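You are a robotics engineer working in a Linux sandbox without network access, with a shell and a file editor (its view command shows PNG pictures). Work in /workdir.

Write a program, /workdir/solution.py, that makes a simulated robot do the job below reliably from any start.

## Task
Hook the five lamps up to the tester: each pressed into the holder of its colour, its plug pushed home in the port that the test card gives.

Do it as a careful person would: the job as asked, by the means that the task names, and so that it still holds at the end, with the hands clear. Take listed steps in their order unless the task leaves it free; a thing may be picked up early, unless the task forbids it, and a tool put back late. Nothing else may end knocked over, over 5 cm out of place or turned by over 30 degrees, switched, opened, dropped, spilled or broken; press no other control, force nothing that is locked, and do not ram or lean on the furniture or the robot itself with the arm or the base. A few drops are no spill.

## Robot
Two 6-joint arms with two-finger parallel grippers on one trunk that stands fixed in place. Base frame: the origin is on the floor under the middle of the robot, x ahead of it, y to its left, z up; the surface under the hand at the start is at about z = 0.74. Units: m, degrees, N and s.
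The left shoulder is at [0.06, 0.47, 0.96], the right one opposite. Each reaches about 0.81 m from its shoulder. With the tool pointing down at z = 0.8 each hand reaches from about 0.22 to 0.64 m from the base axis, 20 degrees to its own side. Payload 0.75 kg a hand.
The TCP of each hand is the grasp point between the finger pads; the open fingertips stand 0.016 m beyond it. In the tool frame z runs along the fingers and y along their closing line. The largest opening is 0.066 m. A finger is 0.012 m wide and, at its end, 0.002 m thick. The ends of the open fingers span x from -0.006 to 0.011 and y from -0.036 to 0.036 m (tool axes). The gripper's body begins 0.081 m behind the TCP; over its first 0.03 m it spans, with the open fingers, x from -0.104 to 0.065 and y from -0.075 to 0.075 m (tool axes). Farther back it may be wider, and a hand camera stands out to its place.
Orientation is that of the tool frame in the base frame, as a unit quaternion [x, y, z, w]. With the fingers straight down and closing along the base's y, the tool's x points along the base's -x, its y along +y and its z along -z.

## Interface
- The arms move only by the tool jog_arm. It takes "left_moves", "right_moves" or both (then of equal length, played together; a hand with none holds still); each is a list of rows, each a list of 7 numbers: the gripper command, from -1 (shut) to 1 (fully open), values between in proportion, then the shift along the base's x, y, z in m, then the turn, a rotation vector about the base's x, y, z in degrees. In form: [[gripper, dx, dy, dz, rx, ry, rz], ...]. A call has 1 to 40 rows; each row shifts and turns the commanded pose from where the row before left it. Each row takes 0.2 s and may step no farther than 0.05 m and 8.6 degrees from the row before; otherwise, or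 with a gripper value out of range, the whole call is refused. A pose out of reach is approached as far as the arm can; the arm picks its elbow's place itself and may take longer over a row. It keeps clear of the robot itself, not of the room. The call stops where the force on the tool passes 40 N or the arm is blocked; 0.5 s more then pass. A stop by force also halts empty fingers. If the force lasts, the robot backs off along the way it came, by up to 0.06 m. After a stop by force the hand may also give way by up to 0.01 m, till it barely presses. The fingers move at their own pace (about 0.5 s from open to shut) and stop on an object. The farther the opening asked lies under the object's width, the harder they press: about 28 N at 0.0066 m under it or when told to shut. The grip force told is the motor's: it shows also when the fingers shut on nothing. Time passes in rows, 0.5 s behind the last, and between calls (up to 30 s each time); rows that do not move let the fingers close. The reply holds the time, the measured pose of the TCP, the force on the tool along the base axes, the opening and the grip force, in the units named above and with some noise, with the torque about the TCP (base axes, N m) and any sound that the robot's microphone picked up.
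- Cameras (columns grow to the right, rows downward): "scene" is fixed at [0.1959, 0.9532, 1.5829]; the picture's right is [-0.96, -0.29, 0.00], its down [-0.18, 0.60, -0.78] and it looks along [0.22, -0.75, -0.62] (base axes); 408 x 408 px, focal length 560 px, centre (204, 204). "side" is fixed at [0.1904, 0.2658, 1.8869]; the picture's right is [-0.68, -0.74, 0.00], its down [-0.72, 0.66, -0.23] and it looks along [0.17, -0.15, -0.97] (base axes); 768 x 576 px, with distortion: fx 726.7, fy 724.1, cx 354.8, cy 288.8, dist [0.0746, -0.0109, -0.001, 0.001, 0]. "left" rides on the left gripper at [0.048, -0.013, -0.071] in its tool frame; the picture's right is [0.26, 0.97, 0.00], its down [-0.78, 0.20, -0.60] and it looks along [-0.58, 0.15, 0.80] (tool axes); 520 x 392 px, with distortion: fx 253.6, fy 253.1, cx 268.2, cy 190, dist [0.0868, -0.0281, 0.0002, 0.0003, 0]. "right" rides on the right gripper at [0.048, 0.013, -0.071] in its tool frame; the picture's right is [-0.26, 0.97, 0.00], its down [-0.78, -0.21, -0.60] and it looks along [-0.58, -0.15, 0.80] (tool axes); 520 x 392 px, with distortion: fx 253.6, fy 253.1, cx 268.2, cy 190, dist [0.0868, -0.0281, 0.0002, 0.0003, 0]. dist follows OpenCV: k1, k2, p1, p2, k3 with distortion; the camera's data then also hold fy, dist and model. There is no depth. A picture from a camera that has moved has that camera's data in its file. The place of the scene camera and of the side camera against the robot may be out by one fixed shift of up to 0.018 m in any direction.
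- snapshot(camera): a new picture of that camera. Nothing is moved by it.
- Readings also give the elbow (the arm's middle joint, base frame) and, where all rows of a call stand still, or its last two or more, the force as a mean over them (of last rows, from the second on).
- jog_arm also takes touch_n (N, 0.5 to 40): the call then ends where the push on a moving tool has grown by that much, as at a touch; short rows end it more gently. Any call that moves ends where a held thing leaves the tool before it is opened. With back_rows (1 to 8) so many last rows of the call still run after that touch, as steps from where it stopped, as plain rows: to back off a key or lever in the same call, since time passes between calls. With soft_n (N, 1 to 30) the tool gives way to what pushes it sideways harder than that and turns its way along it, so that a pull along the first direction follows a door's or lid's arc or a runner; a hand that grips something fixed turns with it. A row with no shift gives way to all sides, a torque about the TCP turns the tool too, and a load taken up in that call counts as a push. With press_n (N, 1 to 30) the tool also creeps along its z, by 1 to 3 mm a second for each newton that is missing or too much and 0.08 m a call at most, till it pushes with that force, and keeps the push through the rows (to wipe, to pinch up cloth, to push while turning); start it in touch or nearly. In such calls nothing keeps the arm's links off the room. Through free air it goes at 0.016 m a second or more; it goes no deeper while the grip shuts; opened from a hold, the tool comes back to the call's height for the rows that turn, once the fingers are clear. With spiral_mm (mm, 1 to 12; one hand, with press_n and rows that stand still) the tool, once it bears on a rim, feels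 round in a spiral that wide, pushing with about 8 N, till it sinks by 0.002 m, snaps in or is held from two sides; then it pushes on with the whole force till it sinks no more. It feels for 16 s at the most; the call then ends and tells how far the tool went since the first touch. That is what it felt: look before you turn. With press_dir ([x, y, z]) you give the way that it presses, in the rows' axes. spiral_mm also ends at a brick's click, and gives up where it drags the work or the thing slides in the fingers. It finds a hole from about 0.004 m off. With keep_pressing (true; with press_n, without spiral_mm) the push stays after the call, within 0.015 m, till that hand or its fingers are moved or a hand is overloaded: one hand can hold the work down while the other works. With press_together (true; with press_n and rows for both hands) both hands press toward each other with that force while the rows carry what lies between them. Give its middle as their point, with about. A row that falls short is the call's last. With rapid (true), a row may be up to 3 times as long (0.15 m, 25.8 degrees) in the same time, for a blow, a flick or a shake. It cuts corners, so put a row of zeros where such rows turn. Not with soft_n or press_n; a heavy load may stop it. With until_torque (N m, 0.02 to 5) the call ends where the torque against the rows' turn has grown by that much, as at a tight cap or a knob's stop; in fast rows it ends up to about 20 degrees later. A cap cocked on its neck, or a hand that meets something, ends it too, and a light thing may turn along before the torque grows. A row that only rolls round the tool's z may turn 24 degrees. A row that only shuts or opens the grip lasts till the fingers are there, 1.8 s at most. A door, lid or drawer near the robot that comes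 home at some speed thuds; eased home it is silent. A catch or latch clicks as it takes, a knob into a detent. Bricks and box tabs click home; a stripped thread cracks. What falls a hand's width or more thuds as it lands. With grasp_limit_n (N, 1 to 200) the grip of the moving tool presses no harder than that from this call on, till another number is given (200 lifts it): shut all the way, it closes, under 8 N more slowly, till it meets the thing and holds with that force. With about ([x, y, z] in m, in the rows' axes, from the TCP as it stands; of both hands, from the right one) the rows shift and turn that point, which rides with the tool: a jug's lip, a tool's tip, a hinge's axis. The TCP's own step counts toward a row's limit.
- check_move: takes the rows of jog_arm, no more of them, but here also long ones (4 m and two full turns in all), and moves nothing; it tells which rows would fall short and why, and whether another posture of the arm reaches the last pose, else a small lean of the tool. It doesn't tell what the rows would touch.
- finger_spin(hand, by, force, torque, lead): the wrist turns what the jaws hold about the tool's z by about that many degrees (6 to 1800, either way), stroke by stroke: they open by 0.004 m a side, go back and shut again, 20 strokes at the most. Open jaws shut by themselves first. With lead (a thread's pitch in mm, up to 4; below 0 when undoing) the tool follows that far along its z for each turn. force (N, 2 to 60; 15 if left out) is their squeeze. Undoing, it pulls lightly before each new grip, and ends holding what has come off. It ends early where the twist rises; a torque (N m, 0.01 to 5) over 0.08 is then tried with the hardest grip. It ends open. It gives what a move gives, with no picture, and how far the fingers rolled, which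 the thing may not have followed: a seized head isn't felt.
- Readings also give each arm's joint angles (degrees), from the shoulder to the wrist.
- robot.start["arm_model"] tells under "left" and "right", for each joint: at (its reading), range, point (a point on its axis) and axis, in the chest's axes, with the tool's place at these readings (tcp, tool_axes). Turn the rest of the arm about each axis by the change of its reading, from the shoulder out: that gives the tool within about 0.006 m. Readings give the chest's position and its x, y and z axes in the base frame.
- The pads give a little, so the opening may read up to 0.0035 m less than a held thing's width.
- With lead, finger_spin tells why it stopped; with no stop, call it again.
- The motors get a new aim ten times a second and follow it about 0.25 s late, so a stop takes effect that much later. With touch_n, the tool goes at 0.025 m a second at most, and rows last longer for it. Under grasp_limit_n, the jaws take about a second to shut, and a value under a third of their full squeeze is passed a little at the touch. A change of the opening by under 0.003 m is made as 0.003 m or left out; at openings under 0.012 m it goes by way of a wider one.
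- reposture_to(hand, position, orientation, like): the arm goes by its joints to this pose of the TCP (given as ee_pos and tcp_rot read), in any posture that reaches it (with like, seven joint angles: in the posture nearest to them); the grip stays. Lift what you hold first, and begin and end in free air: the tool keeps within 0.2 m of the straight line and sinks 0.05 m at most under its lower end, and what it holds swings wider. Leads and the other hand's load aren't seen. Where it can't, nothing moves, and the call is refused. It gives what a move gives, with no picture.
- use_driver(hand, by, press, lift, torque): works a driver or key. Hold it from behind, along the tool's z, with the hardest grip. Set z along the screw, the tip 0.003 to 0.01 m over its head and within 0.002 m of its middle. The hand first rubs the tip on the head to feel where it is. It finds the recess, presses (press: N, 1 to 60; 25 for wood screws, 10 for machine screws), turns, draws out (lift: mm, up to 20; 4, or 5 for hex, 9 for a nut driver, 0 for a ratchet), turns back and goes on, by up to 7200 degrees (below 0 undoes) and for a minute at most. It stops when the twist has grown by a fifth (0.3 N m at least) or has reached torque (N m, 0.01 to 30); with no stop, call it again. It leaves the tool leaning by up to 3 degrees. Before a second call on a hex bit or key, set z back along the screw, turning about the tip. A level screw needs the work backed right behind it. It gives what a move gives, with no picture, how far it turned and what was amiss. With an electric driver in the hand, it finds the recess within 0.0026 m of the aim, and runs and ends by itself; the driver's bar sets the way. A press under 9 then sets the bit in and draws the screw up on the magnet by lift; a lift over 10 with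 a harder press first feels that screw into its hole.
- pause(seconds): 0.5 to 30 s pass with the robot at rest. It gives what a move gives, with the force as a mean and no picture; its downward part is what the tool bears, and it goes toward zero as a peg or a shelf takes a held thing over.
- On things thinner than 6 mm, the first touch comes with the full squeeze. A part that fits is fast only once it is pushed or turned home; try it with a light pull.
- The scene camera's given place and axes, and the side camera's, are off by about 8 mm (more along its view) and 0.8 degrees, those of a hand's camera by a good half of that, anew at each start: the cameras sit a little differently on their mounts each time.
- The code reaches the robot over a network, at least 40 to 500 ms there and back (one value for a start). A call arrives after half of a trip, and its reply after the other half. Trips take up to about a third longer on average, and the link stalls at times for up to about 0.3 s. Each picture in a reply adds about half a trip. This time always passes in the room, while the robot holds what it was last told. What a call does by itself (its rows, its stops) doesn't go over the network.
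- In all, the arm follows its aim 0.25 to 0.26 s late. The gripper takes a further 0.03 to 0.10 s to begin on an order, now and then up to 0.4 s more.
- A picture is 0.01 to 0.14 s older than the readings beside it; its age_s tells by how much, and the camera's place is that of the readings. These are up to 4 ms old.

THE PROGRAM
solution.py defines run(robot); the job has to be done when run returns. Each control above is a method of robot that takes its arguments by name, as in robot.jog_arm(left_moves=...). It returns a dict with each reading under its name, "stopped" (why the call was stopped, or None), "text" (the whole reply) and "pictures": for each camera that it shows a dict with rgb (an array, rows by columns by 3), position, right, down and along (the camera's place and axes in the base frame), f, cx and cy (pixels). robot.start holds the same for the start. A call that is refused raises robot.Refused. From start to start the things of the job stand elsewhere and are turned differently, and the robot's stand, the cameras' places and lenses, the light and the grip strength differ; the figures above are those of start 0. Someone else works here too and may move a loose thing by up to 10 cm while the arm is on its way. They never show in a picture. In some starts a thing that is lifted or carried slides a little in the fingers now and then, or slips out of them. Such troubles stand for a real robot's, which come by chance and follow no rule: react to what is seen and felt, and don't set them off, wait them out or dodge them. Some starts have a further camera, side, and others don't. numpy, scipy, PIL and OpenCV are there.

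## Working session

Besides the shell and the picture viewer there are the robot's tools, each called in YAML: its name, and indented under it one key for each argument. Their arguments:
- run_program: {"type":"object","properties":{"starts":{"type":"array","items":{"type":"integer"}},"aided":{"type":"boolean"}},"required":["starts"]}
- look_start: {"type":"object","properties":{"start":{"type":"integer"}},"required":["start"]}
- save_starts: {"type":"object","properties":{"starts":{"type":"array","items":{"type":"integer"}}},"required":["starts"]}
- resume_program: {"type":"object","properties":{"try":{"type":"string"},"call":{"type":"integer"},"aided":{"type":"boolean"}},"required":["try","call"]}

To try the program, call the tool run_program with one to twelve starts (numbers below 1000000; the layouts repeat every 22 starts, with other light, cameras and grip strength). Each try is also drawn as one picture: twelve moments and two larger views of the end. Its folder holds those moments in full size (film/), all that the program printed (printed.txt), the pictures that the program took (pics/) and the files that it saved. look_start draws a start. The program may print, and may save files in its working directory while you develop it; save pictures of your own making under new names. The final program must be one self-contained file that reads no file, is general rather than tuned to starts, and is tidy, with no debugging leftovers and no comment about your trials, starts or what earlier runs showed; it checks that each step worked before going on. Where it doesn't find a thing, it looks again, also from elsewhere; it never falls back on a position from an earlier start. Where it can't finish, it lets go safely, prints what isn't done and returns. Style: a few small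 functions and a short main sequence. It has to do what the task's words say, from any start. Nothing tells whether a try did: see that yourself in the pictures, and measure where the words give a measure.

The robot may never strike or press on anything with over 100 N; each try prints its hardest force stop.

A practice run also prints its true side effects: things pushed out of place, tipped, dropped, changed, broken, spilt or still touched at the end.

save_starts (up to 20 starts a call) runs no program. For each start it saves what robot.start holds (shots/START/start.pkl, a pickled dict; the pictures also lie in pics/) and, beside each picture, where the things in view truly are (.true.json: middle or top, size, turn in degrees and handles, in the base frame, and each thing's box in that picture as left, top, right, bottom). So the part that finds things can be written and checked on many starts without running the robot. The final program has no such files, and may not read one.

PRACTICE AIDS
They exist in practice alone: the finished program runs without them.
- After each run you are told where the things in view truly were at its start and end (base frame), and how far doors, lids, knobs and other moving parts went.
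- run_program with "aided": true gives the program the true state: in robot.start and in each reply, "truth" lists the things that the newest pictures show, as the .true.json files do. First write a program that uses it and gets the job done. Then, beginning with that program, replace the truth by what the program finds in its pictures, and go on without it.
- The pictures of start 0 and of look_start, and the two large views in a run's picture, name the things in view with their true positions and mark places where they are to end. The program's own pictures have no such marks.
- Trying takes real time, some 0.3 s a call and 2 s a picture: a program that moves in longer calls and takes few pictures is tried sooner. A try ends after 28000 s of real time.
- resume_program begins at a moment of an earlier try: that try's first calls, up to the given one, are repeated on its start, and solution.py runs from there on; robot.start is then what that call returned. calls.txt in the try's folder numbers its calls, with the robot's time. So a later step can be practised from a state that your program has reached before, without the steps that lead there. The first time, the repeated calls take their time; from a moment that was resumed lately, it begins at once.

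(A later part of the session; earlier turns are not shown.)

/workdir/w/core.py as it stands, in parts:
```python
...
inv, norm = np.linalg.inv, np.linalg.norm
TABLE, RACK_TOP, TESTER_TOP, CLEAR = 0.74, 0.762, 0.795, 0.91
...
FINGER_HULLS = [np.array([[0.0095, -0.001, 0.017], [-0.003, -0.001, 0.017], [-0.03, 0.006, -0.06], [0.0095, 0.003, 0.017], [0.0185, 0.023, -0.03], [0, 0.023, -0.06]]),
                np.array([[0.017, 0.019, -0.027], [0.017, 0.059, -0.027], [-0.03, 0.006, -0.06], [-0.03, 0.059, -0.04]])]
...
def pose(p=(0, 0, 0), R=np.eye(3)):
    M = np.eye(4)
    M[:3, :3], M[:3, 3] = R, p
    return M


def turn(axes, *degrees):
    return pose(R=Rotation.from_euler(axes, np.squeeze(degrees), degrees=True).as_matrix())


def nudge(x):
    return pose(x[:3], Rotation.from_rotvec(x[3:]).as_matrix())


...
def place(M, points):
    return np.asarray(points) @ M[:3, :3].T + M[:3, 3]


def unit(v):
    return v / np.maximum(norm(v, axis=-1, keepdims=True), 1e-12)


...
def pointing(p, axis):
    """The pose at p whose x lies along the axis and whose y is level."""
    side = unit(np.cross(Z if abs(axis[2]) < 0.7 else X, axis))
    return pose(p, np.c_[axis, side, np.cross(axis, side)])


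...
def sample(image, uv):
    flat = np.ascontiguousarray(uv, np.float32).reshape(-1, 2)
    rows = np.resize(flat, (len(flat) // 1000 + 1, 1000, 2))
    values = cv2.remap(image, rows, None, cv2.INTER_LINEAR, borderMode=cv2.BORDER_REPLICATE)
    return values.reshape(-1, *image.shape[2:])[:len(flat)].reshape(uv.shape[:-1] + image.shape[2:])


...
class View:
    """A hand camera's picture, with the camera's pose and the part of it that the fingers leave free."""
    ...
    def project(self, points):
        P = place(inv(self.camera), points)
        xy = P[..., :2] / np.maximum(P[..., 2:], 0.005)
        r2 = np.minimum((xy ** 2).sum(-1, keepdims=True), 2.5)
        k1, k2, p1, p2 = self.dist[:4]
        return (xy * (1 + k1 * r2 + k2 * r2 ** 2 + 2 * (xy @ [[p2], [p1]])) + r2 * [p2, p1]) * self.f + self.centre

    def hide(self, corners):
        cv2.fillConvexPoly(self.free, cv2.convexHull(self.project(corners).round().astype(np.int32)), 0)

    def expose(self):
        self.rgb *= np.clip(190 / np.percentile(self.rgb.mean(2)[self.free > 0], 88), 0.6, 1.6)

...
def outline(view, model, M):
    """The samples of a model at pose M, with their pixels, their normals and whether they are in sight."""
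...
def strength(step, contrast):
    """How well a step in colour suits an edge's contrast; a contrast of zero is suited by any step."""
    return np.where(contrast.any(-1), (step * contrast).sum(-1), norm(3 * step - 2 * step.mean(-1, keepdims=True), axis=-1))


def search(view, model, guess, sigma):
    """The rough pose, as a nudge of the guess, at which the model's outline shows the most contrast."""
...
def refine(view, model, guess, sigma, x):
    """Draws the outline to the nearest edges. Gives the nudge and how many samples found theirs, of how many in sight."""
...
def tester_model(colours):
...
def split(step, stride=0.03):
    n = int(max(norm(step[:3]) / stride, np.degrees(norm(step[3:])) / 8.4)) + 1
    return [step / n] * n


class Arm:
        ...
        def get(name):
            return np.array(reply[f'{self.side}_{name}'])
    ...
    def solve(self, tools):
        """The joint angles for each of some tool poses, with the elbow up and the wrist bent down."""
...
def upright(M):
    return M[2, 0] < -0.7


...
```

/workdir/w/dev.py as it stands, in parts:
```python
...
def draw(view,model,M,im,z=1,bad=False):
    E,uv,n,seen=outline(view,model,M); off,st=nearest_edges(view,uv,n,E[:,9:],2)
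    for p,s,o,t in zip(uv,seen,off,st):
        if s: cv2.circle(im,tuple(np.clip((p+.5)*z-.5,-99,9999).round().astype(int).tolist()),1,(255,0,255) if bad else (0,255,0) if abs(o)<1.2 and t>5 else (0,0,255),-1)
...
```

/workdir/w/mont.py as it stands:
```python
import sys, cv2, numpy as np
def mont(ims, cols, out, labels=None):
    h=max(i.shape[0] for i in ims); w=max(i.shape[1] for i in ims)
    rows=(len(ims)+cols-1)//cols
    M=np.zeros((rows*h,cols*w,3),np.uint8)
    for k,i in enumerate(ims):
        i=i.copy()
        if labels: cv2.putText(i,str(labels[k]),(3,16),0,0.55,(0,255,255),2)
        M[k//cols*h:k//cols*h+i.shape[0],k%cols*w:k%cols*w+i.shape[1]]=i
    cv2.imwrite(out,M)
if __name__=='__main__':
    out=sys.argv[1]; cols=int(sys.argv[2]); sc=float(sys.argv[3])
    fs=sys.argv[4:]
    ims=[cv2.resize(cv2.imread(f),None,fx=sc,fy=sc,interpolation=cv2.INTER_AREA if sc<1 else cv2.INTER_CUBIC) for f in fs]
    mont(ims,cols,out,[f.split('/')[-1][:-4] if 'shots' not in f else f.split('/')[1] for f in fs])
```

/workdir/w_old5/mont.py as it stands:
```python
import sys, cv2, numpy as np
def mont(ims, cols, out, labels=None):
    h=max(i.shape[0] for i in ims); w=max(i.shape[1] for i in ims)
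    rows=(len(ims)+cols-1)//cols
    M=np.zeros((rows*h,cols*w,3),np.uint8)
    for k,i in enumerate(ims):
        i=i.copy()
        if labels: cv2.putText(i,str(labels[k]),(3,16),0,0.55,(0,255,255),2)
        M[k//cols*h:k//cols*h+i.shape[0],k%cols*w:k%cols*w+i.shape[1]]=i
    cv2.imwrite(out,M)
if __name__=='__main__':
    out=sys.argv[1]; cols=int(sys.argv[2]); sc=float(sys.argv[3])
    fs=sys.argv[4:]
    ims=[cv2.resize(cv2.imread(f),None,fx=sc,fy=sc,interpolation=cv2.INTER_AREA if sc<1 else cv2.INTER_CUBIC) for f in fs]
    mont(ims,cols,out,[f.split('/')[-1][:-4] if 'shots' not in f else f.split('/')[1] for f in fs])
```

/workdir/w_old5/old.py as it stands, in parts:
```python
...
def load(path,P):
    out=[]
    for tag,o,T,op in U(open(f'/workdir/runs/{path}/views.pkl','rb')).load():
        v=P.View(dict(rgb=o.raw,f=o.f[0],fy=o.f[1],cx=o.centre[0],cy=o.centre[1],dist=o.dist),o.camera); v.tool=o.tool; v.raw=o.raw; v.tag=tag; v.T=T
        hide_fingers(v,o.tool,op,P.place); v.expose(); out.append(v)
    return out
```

View /workdir/w/m2.png

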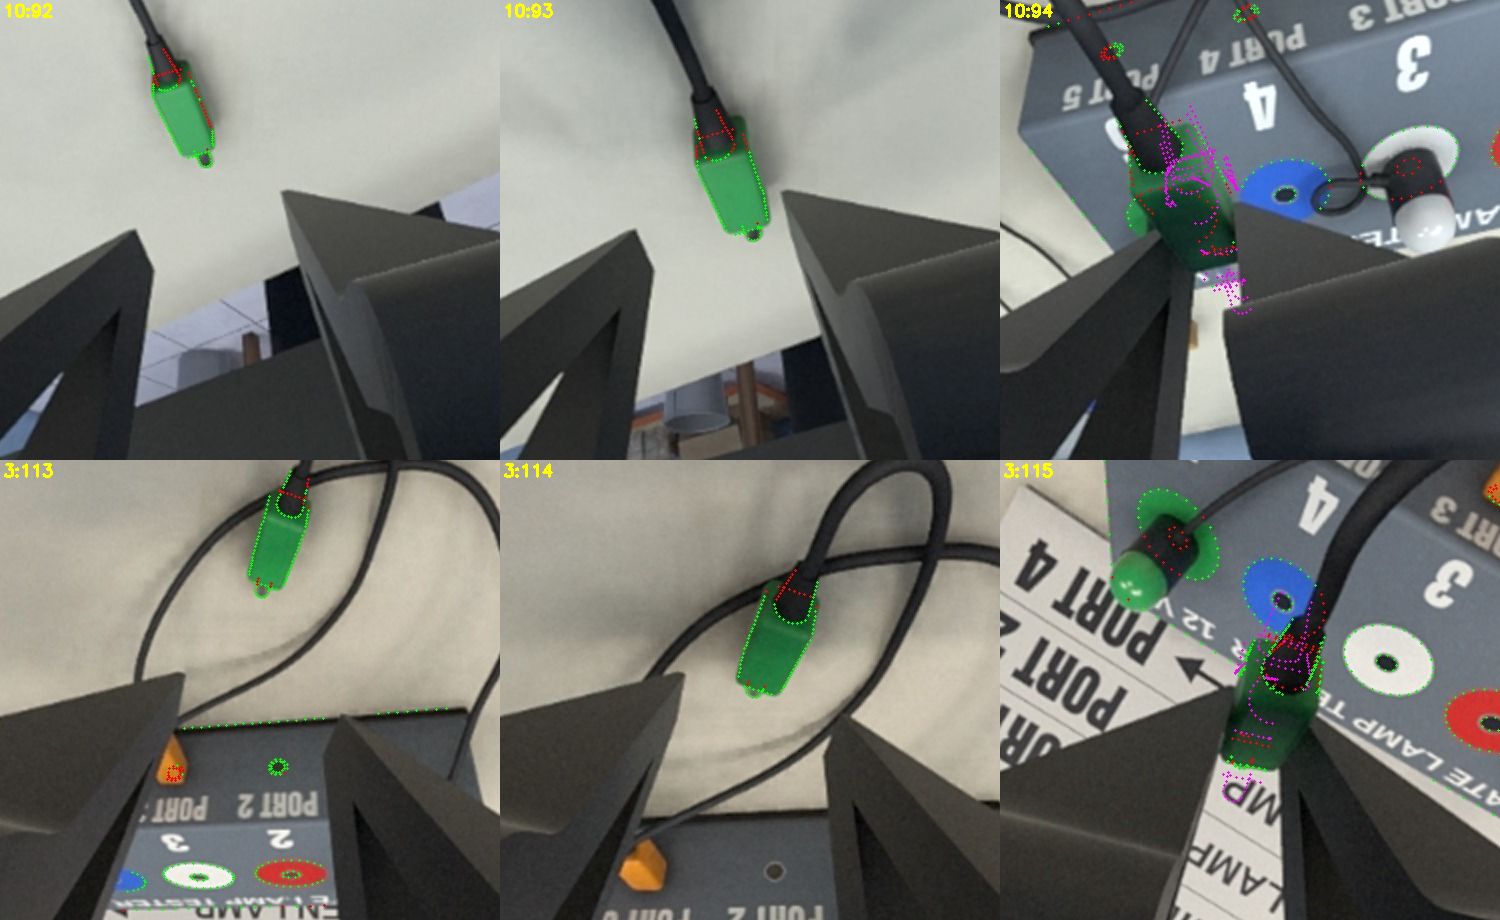

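```bash
cd /workdir/w && cat > off.py <<'E'
"""offline helpers"""
import sys,glob,pickle,re,time; sys.path.insert(0,'/workdir/w')
import core,dev
from core import *
from dev import mm,ps,draw
from mont import mont
def view(run,n):
    d=pickle.load(open(f'/workdir/runs/{run}/looks/{n:03d}.pkl','rb')); v=View(d['pic'],d['camera'])
    for side,hull in itertools.product((-1,1),FINGER_HULLS): v.hide(place(d['tool'],(hull+[0,d['opening']/2,0])*[1,side,1]))
    v.expose(); v.d=d; v.run,v.n=run,n
    return v
def canvas(v,z=2): return cv2.resize((255*(np.clip(v.d['pic']['rgb']/255.*v.rgb.mean()/v.d['pic']['rgb'].mean(),0,1))**.8).astype(np.uint8)[...,::-1],None,fx=z,fy=z,interpolation=cv2.INTER_CUBIC)
def crop(v,model,M,centre=None,r=55,z=3):
    im=canvas(v,z); 
    if M is not None and model: draw(v,model,M,im,z)
    c=(v.project(M[:3,3] if centre is None else centre)*z).astype(int); im=cv2.copyMakeBorder(im,*[r*z]*4,0); c=np.clip(c,0,[520*z,392*z])
    return im[c[1]:c[1]+2*r*z,c[0]:c[0]+2*r*z]
def fits(run): return pickle.load(open(f'/workdir/runs/{run}/fits.pkl','rb'))
def thing(name): c,k=name.split(); return (Lamp if k=='lamp' else Plug)(c)
def truth(v,name):
    c,k=name.split(); return v.d['truth'].get(c+(' plate lamp' if k=='lamp' else ' lamp plug'))
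def true_tester(v):
    T=v.d['truth'].get('lamp tester'); return T and pose([*T['centre'][:2],TESTER_TOP])@turn('Z',(T['yaw']+180)%180-90)
def runs(p): return sorted(d.split('/')[-1] for d in glob.glob('/workdir/runs/'+p))
E
cat > t33.py <<'E'
from off import *
def wide(v,model,guess,sigma):
    sigma=np.r_[np.divide(sigma[:3],1000),np.radians(sigma[3:])]; x=search(v,model,guess,sigma); ray=place(inv(guess),v.eye)
    R=[]
    for k in (-.15,-.1,-.05,0,.05,.1,.15):
        g=guess@nudge(x); g=g@pose(k*place(inv(g),v.eye)); y,h,s=refine(v,model,g,sigma,np.zeros(6)); R.append((h/(s+5),g@nudge(y)))
    return R
for run in runs('027*'):
    F=fits(run); k=0
    for i,(n,nm,g,sg,M,sh) in enumerate(F):
        if 'plug' in nm and list(sg)==[4,4,4,2,2,5] and M is not None:
            H=[f for f in F[i+1:i+40] if f[1]==nm and list(f[3])==[3,.4,2,1,5,1] and f[4] is not None and n<f[0]<=n+3]
            if not H: continue
            k+=1
            if k>12: break
            v=view(run,n); t=thing(nm); R=wide(v,t.model,g,sg); ray=unit(M[:3,3]-v.eye)
            hv=view(run,H[-1][0]); hp=(inv(hv.d['tool'])@H[-1][4])[:3,3]; h0=(inv(view(run,H[0][0]).d['tool'])@H[0][2])[:3,3]
            print(run[-2:],n,nm[:5],f'{sh:.2f}',' '.join(f'{s:.2f}:{(m[:3,3]-M[:3,3])@ray*1e3:.0f}' for s,m in R),'held along ray',round((hp-h0)@unit(hp-place(inv(hv.d['tool']),hv.eye))*1e3,1),f'{H[-1][5]:.2f}')
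E
python3 t33.py
```

```text
10 28 white 0.82 0.61:13 0.66:6 0.80:-1 0.78:-2 0.79:-3 0.78:-4 0.45:-15 held along ray -6.7 0.77
10 32 white 0.81 0.64:30 0.69:14 0.81:8 0.81:5 0.80:3 0.81:1 0.45:-11 held along ray 4.2 0.74
10 37 white 0.79 0.53:29 0.75:11 0.82:6 0.82:4 0.81:2 0.82:1 0.53:-10 held along ray 5.1 0.56
10 43 white 0.79 0.61:32 0.60:17 0.82:8 0.81:5 0.81:3 0.80:2 0.53:-8 held along ray 6.0 0.67
10 49 white 0.81 0.60:31 0.81:12 0.81:8 0.81:6 0.81:4 0.79:2 0.44:-8 held along ray 7.0 0.66
10 55 white 0.78 0.51:28 0.72:14 0.79:8 0.80:5 0.81:3 0.81:1 0.41:-10 held along ray 4.3 0.50
10 60 white 0.80 0.60:31 0.79:12 0.81:8 0.82:6 0.80:3 0.79:1 0.48:-8 held along ray 4.3 0.76
10 93 green 0.62 0.58:2 0.64:-3 0.59:-9 0.71:-14 0.73:-16 0.71:-18 0.58:-21 held along ray -14.7 0.59
10 101 green 0.66 0.61:16 0.68:11 0.69:6 0.69:-2 0.66:-3 0.61:-5 0.54:-9 held along ray 2.0 0.49
10 111 green 0.71 0.61:21 0.63:14 0.61:8 0.67:1 0.71:-2 0.70:-5 0.54:-15 held along ray 5.1 0.53
10 122 blue  0.65 0.63:9 0.69:5 0.67:-2 0.80:-5 0.80:-7 0.78:-9 0.69:-12 held along ray -7.5 0.76
10 133 blue  0.75 0.53:18 0.60:11 0.79:5 0.74:3 0.77:2 0.72:-1 0.47:-13 held along ray 4.9 0.76
t3 15 orang 0.85 0.51:13 0.83:3 0.84:1 0.86:-1 0.84:-3 0.83:-5 0.79:-7 held along ray -2.5 0.76
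t3 98 green 0.79 0.52:19 0.65:13 0.79:3 0.79:1 0.78:-1 0.78:-3 0.47:-12 held along ray 0.9 0.77
t3 114 green 0.75 0.48:10 0.72:1 0.79:-3 0.84:-7 0.83:-8 0.84:-10 0.42:-20 held along ray -10.0 0.77
t3 129 green 0.78 0.47:18 0.46:11 0.78:0 0.78:-1 0.76:-2 0.76:-4 0.76:-6 held along ray 0.0 0.68
t3 146 blue  0.55 0.65:12 0.62:9 0.63:6 0.58:-1 0.55:-8 0.53:-14 0.40:-23 held along ray -2.9 0.78
t3 157 blue  0.79 0.64:18 0.65:14 0.79:2 0.80:1 0.79:-1 0.77:-3 0.60:-9 held along ray 0.2 0.83
t3 172 blue  0.78 0.65:15 0.68:11 0.77:1 0.79:-1 0.76:-4 0.67:-7 0.63:-13 held along ray -1.4 0.80
t3 183 blue  0.85 0.58:17 0.61:12 0.84:2 0.83:-0 0.82:-2 0.81:-4 0.75:-7 held along ray -2.1 0.80
t3 195 blue  0.78 0.54:16 0.63:6 0.78:1 0.80:-1 0.78:-3 0.78:-5 0.64:-9 held along ray -2.2 0.78
t3 208 blue  0.81 0.65:20 0.80:6 0.81:3 0.82:1 0.83:-0 0.77:-2 0.76:-5 held along ray 0.3 0.77
t3 217 blue  0.81 0.59:16 0.64:6 0.81:1 0.80:-1 0.79:-3 0.80:-4 0.71:-7 held along ray -2.4 0.77
t3 301 white 0.87 0.62:12 0.78:6 0.82:2 0.83:0 0.84:-1 0.86:-2 0.83:-4 held along ray -1.9 0.79
t5 38 white 0.77 0.72:21 0.80:16 0.82:12 0.82:10 0.82:7 0.81:5 0.54:-4 held along ray 1.0 0.76
t5 40 white 0.71 0.66:16 0.66:11 0.76:4 0.73:2 0.71:-0 0.68:-1 0.59:-6 held along ray 1.0 0.76
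t5 60 white 0.75 0.66:15 0.73:8 0.68:4 0.73:-0 0.76:-4 0.61:-7 0.50:-16 held along ray -0.5 0.49
t5 70 green 0.55 0.67:21 0.65:16 0.64:12 0.63:3 0.62:-1 0.55:-6 0.46:-17 held along ray 2.3 0.75
t5 81 green 0.72 0.44:15 0.64:3 0.75:-1 0.77:-4 0.78:-6 0.77:-8 0.53:-13 held along ray -9.7 0.63
t5 93 green 0.65 0.59:18 0.69:12 0.67:6 0.74:-0 0.66:-3 0.64:-5 0.50:-9 held along ray -6.5 0.49
t5 106 green 0.79 0.50:20 0.70:12 0.73:7 0.78:1 0.78:-1 0.78:-3 0.71:-7 held along ray -0.5 0.60
t5 118 green 0.79 0.49:19 0.65:12 0.79:4 0.81:0 0.80:-2 0.78:-4 0.74:-7 held along ray -6.2 0.51
t5 130 green 0.73 0.51:22 0.66:15 0.69:9 0.71:3 0.71:0 0.70:-3 0.50:-8 held along ray 1.6 0.48
t5 252 red p 0.76 0.57:17 0.62:8 0.73:3 0.76:1 0.78:-1 0.77:-3 0.59:-8 held along ray 3.1 0.54
t5 389 white 0.69 0.65:6 0.66:4 0.77:-2 0.79:-4 0.77:-5 0.74:-6 0.56:-17 held along ray -1.1 0.61
t5 393 white 0.80 0.67:17 0.67:13 0.72:7 0.75:2 0.66:-1 0.78:-3 0.77:-5 held along ray -2.1 0.77
```

```bash
cd /workdir/w && cat > t34.py <<'E'
"""dataset of thing fits with ground truth from the tester fit"""
from off import *
D=[]
for run in runs('026*')+runs('027*'):
    F=fits(run); by={}
    for f in F: by.setdefault(f[0],[]).append(f)
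    for n,fs in by.items():
        T=[f for f in fs if f[1]=='tester' and f[4] is not None and f[5]>.62]
        for kind,sg in (('held',[3,.4,2,1,5,1]),('pick',[4,4,4,2,2,5]),('pick',[4,4,4,1,2,2]),('far',[4,4,5,4,4,8]),('far',[5,5,5,1,3,3]),('seat',[4,1.5,1.5,3,3,3])):
            C=[f for f in fs if list(f[3])==sg and f[1]!='tester']
            if not C: continue
            f=max(C,key=lambda f:f[5]); v=view(run,n); TT=true_tester(v); t=truth(v,f[1])
            if f[4] is None or TT is None or not t: continue
            M=T[-1][4] if T else None
            if M is None and kind=='pick':
                prev=[g for g in F if g[1]=='tester' and g[4] is not None and g[0]==n-1 and g[5]>.62]
                if prev:
                    M,sh=fit(v,tester_model(list(PAINT)),prev[-1][4],[4,4,4,1,1,1],.62)
            if M is None: continue
            G=place(M@inv(TT),t['centre']); mid=(-.013 if 'plug' in f[1] else -.012)*X
            if norm(place(f[4],mid)-G)<.025: D.append(dict(run=run,n=n,kind=kind,name=f[1],guess=C[0][2] if kind=='held' else f[2],sigma=sg,M=f[4],share=f[5],G=G,mid=mid,eye=v.eye))
pickle.dump(D,open('gt.pkl','wb'))
import collections
S=collections.defaultdict(list)
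for d in D:
    ray=unit(d['G']-d['eye']); e=place(d['M'],d['mid'])-d['G']; S[d['kind'],d['name'][-4:],d['name'][0]=='w'].append([e@ray*1e3,norm(e-ray*(e@ray))*1e3,d['share']])
for k,v in sorted(S.items()): v=np.array(v); print(k,len(v),'ray',np.percentile(v[:,0],[5,25,50,75,95]).round(1),'lat',np.percentile(v[:,1],[50,90]).round(1),'share',np.percentile(v[:,2],[10,50]).round(2))
E
time python3 t34.py
```

```text
('far', 'lamp', False) 25 ray [-18.3  -4.5   1.3   3.9   6.3] lat [ 2.1 11.5] share [0.54 0.68]
('far', 'lamp', True) 1 ray [-5. -5. -5. -5. -5.] lat [0.6 0.6] share [0.92 0.92]
('far', 'plug', False) 63 ray [-2.4  0.7  3.5  6.3 13.5] lat [1.3 3.2] share [0.57 0.81]
('far', 'plug', True) 18 ray [-4.2 -3.1  0.4  2.2  4.4] lat [0.9 2. ] share [0.73 0.8 ]
('held', 'lamp', False) 42 ray [-1.7 -1.2 -0.7 -0.3  0.7] lat [0.8 1.4] share [0.5  0.63]
('held', 'lamp', True) 16 ray [-4.8 -2.9 -2.1 -2.  -1.3] lat [1.3 1.9] share [0.53 0.61]
('held', 'plug', False) 213 ray [-0.9 -0.2  0.4  1.1  3. ] lat [0.8 1.6] share [0.66 0.76]
('held', 'plug', True) 21 ray [-0.3  0.   0.8  1.4  2.1] lat [0.7 2.8] share [0.75 0.78]
('pick', 'lamp', False) 7 ray [-1.5 -0.5  0.4  0.8  3. ] lat [1.7 3.5] share [0.5  0.64]
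('pick', 'lamp', True) 2 ray [-3.5 -3.2 -2.8 -2.4 -2.1] lat [0.9 1.6] share [0.79 0.84]
('pick', 'plug', False) 33 ray [-2.8 -0.5  0.9  2.9  6.3] lat [1.2 1.8] share [0.65 0.75]
('pick', 'plug', True) 15 ray [-2.4 -1.4 -0.   0.8  1.4] lat [1.4 2.1] share [0.74 0.8 ]
('seat', 'lamp', False) 10 ray [-1.  -0.8 -0.4  0.   0.4] lat [1.3 1.7] share [0.88 0.92]
('seat', 'lamp', True) 2 ray [-2.9 -2.6 -2.3 -1.9 -1.7] lat [0.8 1.3] share [0.79 0.81]
real	0m40.578s
user	0m40.754s
sys	0m1.628s
```

```bash
cd /workdir/w && cat > t35.py <<'E'
from off import *
D=pickle.load(open('gt.pkl','rb')); kind,what=sys.argv[1:3]
D=[d for d in D if d['kind']==kind and what in d['name']]; rng=np.random.default_rng(int(sys.argv[3]) if len(sys.argv)>3 else 0)
D=[D[i] for i in sorted(rng.permutation(len(D))[:15])]; ims=[];L=[]
for d in D:
    v=view(d['run'],d['n']); t=thing(d['name']); ims.append(crop(v,t.model,d['M'],d['G'],50,3)); e=place(d['M'],d['mid'])-d['G']
    L.append(f"{d['run'][-2:]}:{d['n']} {d['share']:.2f} {e@unit(d['G']-d['eye'])*1e3:.1f}")
mont(ims,5,'m2.png',L)
E
python3 t35.py held lamp
```

```text
(no output)
```

View /workdir/w/m2.png

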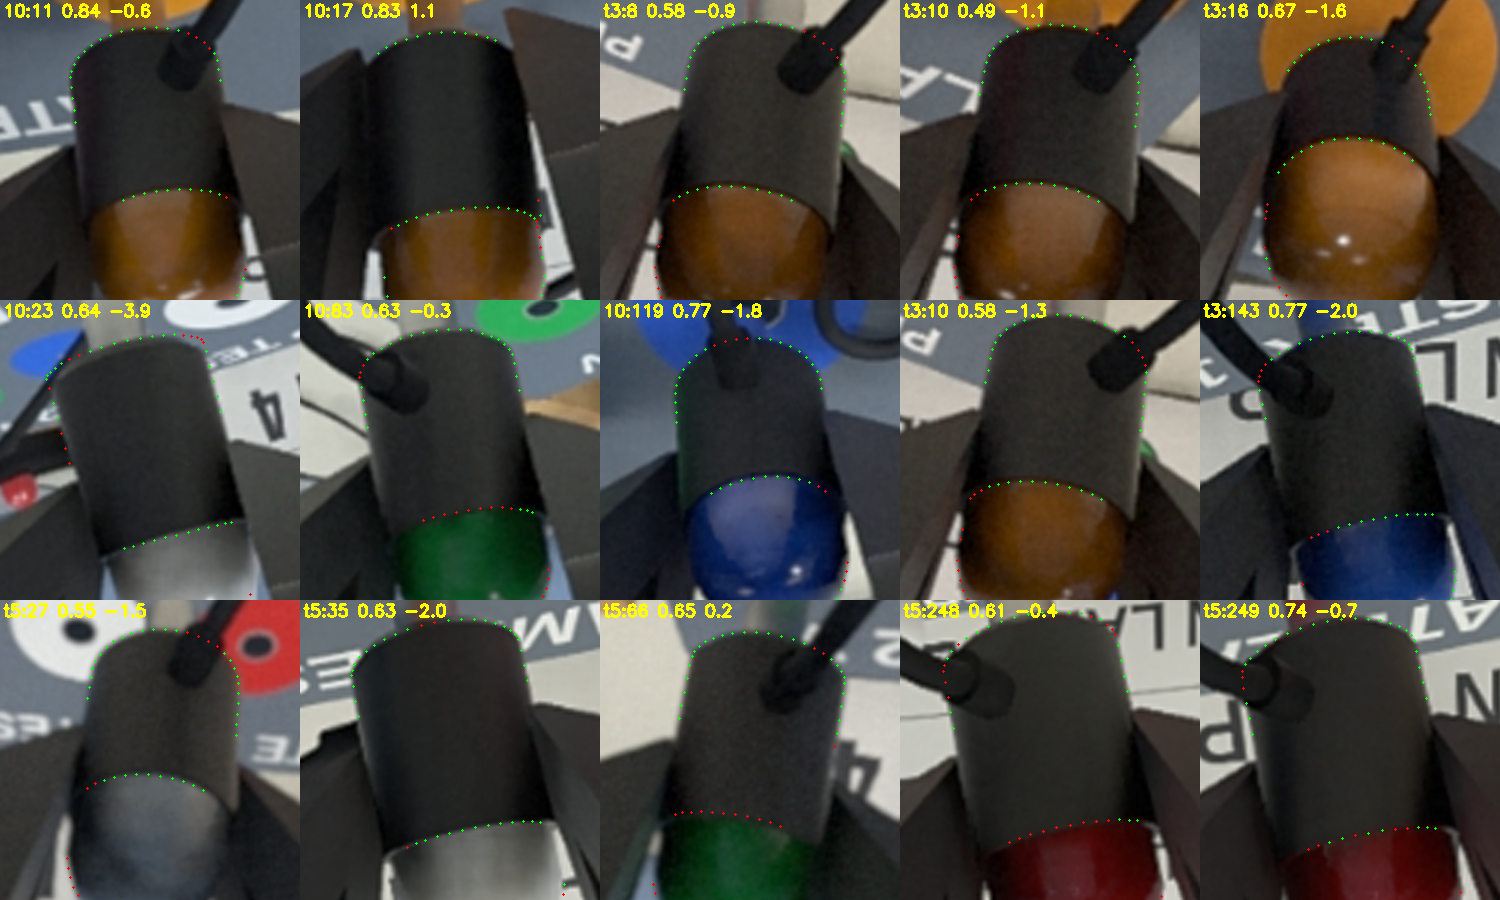

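```bash
cd /workdir/w && cat > t36.py <<'E'
"""accuracy of thing fits from perturbed guesses"""
from off import *
import collections
D=pickle.load(open('gt.pkl','rb')); rng=np.random.default_rng(0); C=collections.Counter(); E=[]
for i in rng.permutation(len(D)):
    d=D[i]; k=(d['kind'],d['name'][-4:],d['name'][0]=='w')
    if d['kind'] in('held','pick') or d['kind']=='far' and 'plug' in d['name']:
        C[k]+=1
        if C[k]<=28: d['v']=view(d['run'],d['n']); d['k']=k; E.append(d)
def evaluate(label,measure=None):
    rng=np.random.default_rng(1); S=collections.defaultdict(list); t0=time.process_time()
    for d in E:
        v=d['v']; t=thing(d['name']); ray=unit(d['G']-v.eye); M=d['M']; M=pose(ray*((d['G']-place(M,d['mid']))@ray))@M
        if d['kind']=='held': p=pose(t.STATION*X); g=M@pose(rng.normal(size=3)*[.003,0,.002])@p@turn('Y',rng.normal()*4)@inv(p)
        else: g=pose(ray*rng.normal()*.007+rng.normal(size=3)*.002)@M@turn('Z',rng.normal()*3*(not upright(M)))
        N,sh=(measure or (lambda t,v,g,d:core.fit(v,t.model,g,d['sigma'],.45)))(t,v,g,d)
        if N is None: S[d['k']].append([np.nan]*3); continue
        e=place(N,d['mid'])-d['G']; S[d['k']].append([e@ray*1e3,norm(e-ray*(e@ray))*1e3,sh])
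    print('==',label,f'{(time.process_time()-t0)/len(E):.2f}s')
    for k,v in sorted(S.items()):
        v=np.array(v); f=np.isnan(v[:,0]); v=v[~f]; m=np.median(v[:,0])
        if len(v)>5: print(f" {k[0]:4} {k[1]} {'w' if k[2] else ' '} fail {f.sum()}/{len(f)} bias {m:4.1f} dev",np.percentile(abs(v[:,0]-m),[50,90]).round(1),'lat',np.percentile(v[:,1],[50,90]).round(1),'share',np.percentile(v[:,2],[10,50]).round(2))
if __name__=='__main__': evaluate('now')
E
cat > t37.py <<'E'
from t36 import *
P=dict(lift=0,k=5,it=(5,3,2,2),cap=25)
def nearest_edges(view, uv, n, contrast, reach):
    s = np.arange(-reach - 1, reach + 1.01, 0.5)
    profile = sample(view.rgb, uv[:, None] + s[:, None] * n[:, None])
    slope = strength(profile[:, :-2] - profile[:, 2:], contrast[:, None])
    if P['lift']: slope=slope*np.maximum(P['lift']/(profile.mean((1,2))+20),1)[:,None]
    a, b, c = slope[:, :-2], slope[:, 1:-1], slope[:, 2:]
    merit = np.where((b >= a) & (b > c), np.minimum(b, 40) * np.exp(-0.5 * (s[2:-2] / reach) ** 2), 0)
    k, i = np.arange(len(uv)), merit.argmax(1)
    a, b, c = a[k, i], b[k, i], c[k, i]
    return s[2:-2][i] + 0.25 * (a - c) / np.minimum(a - 2 * b + c, -1e-6), b * (merit.max(1) > 0)
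def refine(view, model, guess, sigma, x):
    for reach in P['it']:
        E, uv, n, seen = outline(view, model, guess @ nudge(x))
        offset, slope = nearest_edges(view, uv, n, E[:, 9:], reach)
        found = uv + offset[:, None] * n
        trust = np.minimum(slope / P['cap'], 1) * (seen & (slope > 5))
        def miss(x): return ((view.project(place(guess @ nudge(x), E[:, :3])) - found) * n).sum(1)
        J=None
        for _ in range(3):
            r = miss(x)
            if J is None: J = np.stack([(miss(x + d) - r) / 1e-5 for d in 1e-5 * np.eye(6)], 1)
            w = P.get('w',1)*trust / (1 + (P['k'] * r / reach) ** 2)
            x = x - np.linalg.solve(J.T @ (J * w[:, None]) + np.diag(sigma ** -2), J.T @ (w * r) + x / sigma ** 2)
    return x, int(((trust > 0) & (abs(miss(x)) < 1.2)).sum()), int(seen.sum())
core.refine=refine
if __name__=='__main__':
  evaluate('now')
  P.update(lift=130); evaluate('lift')
  P.update(k=2.5,w=3,it=(6,4,3,2,2)); evaluate('lift k2.5 w3')
E
time python3 t37.py
```

```text
== now 0.12s
 far  plug   fail 0/28 bias  3.1 dev [2.8 5. ] lat [1.4 2.9] share [0.63 0.81]
 far  plug w fail 0/18 bias -0.3 dev [2.2 4.5] lat [1. 2.] share [0.71 0.8 ]
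 held lamp   fail 0/28 bias -0.8 dev [0.4 1. ] lat [0.9 1.5] share [0.47 0.64]
 held lamp w fail 1/16 bias -1.1 dev [0.6 1.1] lat [1.2 1.7] share [0.49 0.6 ]
 held plug   fail 0/28 bias -0.0 dev [0.4 1.3] lat [0.7 1.5] share [0.59 0.69]
 held plug w fail 0/21 bias  0.3 dev [0.7 1.7] lat [0.8 2.4] share [0.72 0.77]
 pick lamp   fail 0/7 bias -0.1 dev [0.6 1.9] lat [1.7 3.5] share [0.5  0.62]
 pick plug   fail 0/28 bias  1.5 dev [1.7 5.5] lat [1.3 1.9] share [0.67 0.78]
 pick plug w fail 0/15 bias -0.1 dev [1.3 4.3] lat [1.4 2.4] share [0.77 0.79]
== lift 0.13s
 far  plug   fail 0/28 bias  3.2 dev [2.6 5. ] lat [1.4 2.8] share [0.63 0.83]
 far  plug w fail 0/18 bias -0.2 dev [2.2 4.3] lat [1.  2.1] share [0.73 0.81]
 held lamp   fail 0/28 bias -0.8 dev [0.5 1. ] lat [0.9 1.5] share [0.55 0.73]
 held lamp w fail 1/16 bias -1.1 dev [0.6 1.7] lat [1.2 1.8] share [0.49 0.6 ]
 held plug   fail 0/28 bias  0.1 dev [0.3 1.2] lat [0.7 1.5] share [0.66 0.77]
 held plug w fail 0/21 bias  0.3 dev [0.7 1.9] lat [0.8 2.4] share [0.75 0.8 ]
 pick lamp   fail 0/7 bias  0.0 dev [0.8 1.4] lat [1.7 3.5] share [0.53 0.67]
 pick plug   fail 0/28 bias  1.4 dev [1.7 5.5] lat [1.3 1.8] share [0.74 0.81]
 pick plug w fail 0/15 bias  0.5 dev [1.1 3.9] lat [1.4 2.4] share [0.73 0.8 ]
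== lift k2.5 w3 0.14s
 far  plug   fail 0/28 bias  2.4 dev [3.3 7.4] lat [1.3 3.6] share [0.7  0.84]
 far  plug w fail 0/18 bias  0.9 dev [1.4 3.4] lat [0.9 2.2] share [0.8  0.84]
 held lamp   fail 0/28 bias -0.7 dev [0.3 1.3] lat [0.8 1.5] share [0.56 0.74]
 held lamp w fail 0/16 bias -2.0 dev [1.  6.5] lat [1.2 2. ] share [0.5  0.64]
 held plug   fail 0/28 bias  0.1 dev [0.4 1. ] lat [0.8 1.5] share [0.71 0.77]
 held plug w fail 0/21 bias  0.5 dev [0.6 1.5] lat [0.7 2.5] share [0.78 0.83]
 pick lamp   fail 1/7 bias  0.4 dev [0.2 1.2] lat [1.5 3.3] share [0.63 0.75]
 pick plug   fail 0/28 bias  0.9 dev [1.5 4.2] lat [1.3 1.8] share [0.73 0.83]
 pick plug w fail 0/15 bias  0.0 dev [1.1 2.6] lat [1.4 2.1] share [0.77 0.8 ]
real	1m16.125s
user	1m12.991s
sys	0m3.219s
```

```bash
cd /workdir/w && cat > t38.py <<'E'
from t37 import *
import t36
t36.E[:]=[d for d in E if d['kind']!='held' and 'plug' in d['name']]
def fit2(view, model, guess, sigma, least=0.5, ks=(-.07,.07), pen=1):
    sigma = np.r_[np.divide(sigma[:3], 1000), np.radians(sigma[3:])]
    def merit(result): return result[1] - pen*norm(result[0] / sigma) ** 2
    results = [refine(view, model, guess, sigma, x) for x in (np.zeros(6), search(view, model, guess, sigma))]
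    x=max(results,key=merit)[0]; ray=np.r_[place(inv(guess),view.eye)-x[:3],0,0,0]
    results+=[refine(view,model,guess,sigma,x+k*ray) for k in ks]
    x, hits, seen = max(results, key=merit)
    return guess @ nudge(x) if hits >= max(least * seen, 20) else None, hits / (seen + 5)
P.update(lift=130,k=3.5,w=2,it=(5,3,2,2)); evaluate('k3.5 w2 restarts',lambda t,v,g,d:fit2(v,t.model,g,d['sigma']))
P.update(lift=130,k=3.5,w=2,it=(5,3,2,2)); evaluate('wide',lambda t,v,g,d:fit2(v,t.model,g,[8,4,6,2,2,5]))
P.update(lift=130,k=3.5,w=4,it=(5,3,2,2,2)); evaluate('wide w4 stiff angles',lambda t,v,g,d:fit2(v,t.model,pointing(g[:3,3],unit(g[:3,0]*[1,1,0])),[8,4,6,1,1.5,5]))
E
time python3 t38.py
```

```text
== k3.5 w2 restarts 0.15s
 far  plug   fail 0/28 bias  1.1 dev [2.6 5.1] lat [1.1 2.5] share [0.73 0.84]
 far  plug w fail 0/18 bias  0.7 dev [1.7 4.4] lat [1. 2.] share [0.76 0.84]
 pick plug   fail 0/28 bias  1.4 dev [1.1 3.4] lat [1.3 1.7] share [0.77 0.82]
 pick plug w fail 0/15 bias -0.1 dev [0.3 1.5] lat [1.4 2. ] share [0.78 0.81]
== wide 0.15s
 far  plug   fail 0/28 bias  1.9 dev [2.1 5. ] lat [1.3 3.3] share [0.73 0.83]
 far  plug w fail 0/18 bias  0.6 dev [1.1 3.2] lat [1. 2.] share [0.74 0.84]
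 pick plug   fail 0/28 bias  1.5 dev [1.5 4. ] lat [1.3 1.7] share [0.75 0.83]
 pick plug w fail 0/15 bias -0.4 dev [0.7 1.9] lat [1.4 2.1] share [0.78 0.82]
== wide w4 stiff angles 0.15s
 far  plug   fail 0/28 bias  4.5 dev [2.7 5.7] lat [1.3 3. ] share [0.65 0.82]
 far  plug w fail 0/18 bias  1.1 dev [0.6 2.8] lat [1. 2.] share [0.77 0.83]
 pick plug   fail 0/28 bias  1.9 dev [ 2.2 12.4] lat [1.4 2.4] share [0.66 0.8 ]
 pick plug w fail 0/15 bias  0.9 dev [1.1 2.5] lat [1.4 2.2] share [0.75 0.81]
real	0m42.424s
user	0m41.103s
sys	0m1.399s
```

```bash
cd /workdir && sed -n 76,82p runs/027_start10/calls.txt | cut -c1-260; for s in 3 5 10; do grep -B3 "stopped in" runs/027_start$s/log.txt | grep -v "^--" | awk '{$2="";print}' | grep -v " fit " | cut -c1-95 | head -9; done; head -3 runs/027_start10/calls.txt | cut -c1-200; ls runs/027_start10
```

```text
76 193.8 s jog_arm
77 195.8 s jog_arm
78 197.9 s jog_arm
79 200.0 s jog_arm
80 201.2 s jog_arm
81 206.8 s jog_arm
82 206.9 s snapshot
60  see_held -> [-1.4 -0.1 2.8 -0.1 -3.2 -0.2]
68  > heard: snap | stopped in row 2 (left hand): the force on the tool passed its limit at 40 
547  see_held -> [-0.4 0.2 -0.9 -0.2 4.6 0.1]
557  > stopped in row 2 (right hand): the force on the tool passed its limit at 40 N (the readi
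619  see_held -> [-1.9 0.2 2.4 0.4 -3.4 0.6]
624  > stopped in row 2 (right hand): the force on the tool passed its limit at 40 N (the readi
628  see_held -> [-2.1 0.3 2.2 0.6 -2.8 0.6]
637  > stopped in row 2 (right hand): the force on the tool passed its limit at 40 N (the readi
641  see_held -> [-2.1 0.4 2.4 0.6 -3.1 0.6]
177  #47 look left [263. -4. 787.] [ 62. 46. 74. 13. 63. -113.]
181  land -> off [-1.1 -0.3 -2.8 -0.4 -0.3 -0.3]
182  > stopped in row 1 (left hand): the force on the tool passed its limit at 48 N (the readin
774  see_held -> [-14.0 0.2 1.9 0.0 -4.6 0.6]
785  > stopped in row 2 (right hand): the force on the tool passed its limit at 42 N (the readi
791  see_held -> [-14.5 0.2 2.0 0.0 -7.9 0.9]
801  > stopped in row 2 (right hand): the force on the tool passed its limit at 40 N (the readi
805  see_held -> [-14.6 0.3 2.1 0.0 -8.7 0.9]
818  > stopped in row 2 (right hand): the force on the tool passed its limit at 44 N (the readi
74  pick -> opening 0.0197 off [-1.1 -0.0 2.1 0.0 0.0 0.0]
75  set_down
79  land -> off [0.8 0.3 -1.5 -0.1 -0.1 0.0]
80  > stopped in row 1 (right hand): the force on the tool passed its limit at 52 N (the readin
447  land -> off [-0.5 -2.0 -1.7 0.8 -0.4 0.7]
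448  pick -> opening 0.0122 off [7.1 0.0 2.8 0.0 -0.0 0.0]
449  > stopped in row 4 (right hand): the held thing left the tool; the commanded pose is now t
456  #108 look right [ 311. -190. 791.] [ 54. 19. 124. -26. 27. 57.]
460  land -> off [-0.3 -1.0 -2.8 0.2 0.5 0.3]
1 4.5 s jog_arm
2 7.5 s jog_arm
3 7.7 s snapshot
calls.txt
film
film.png
fits.pkl
log.txt
looks
pics
pokes.pkl
printed.txt
solution.py
state_1069.pkl
state_107.pkl
state_1092.pkl
state_1234.pkl
state_1260.pkl
state_1306.pkl
state_1419.pkl
state_1649.pkl
state_1745.pkl
state_23.pkl
state_267.pkl
state_366.pkl
state_490.pkl
state_514.pkl
```

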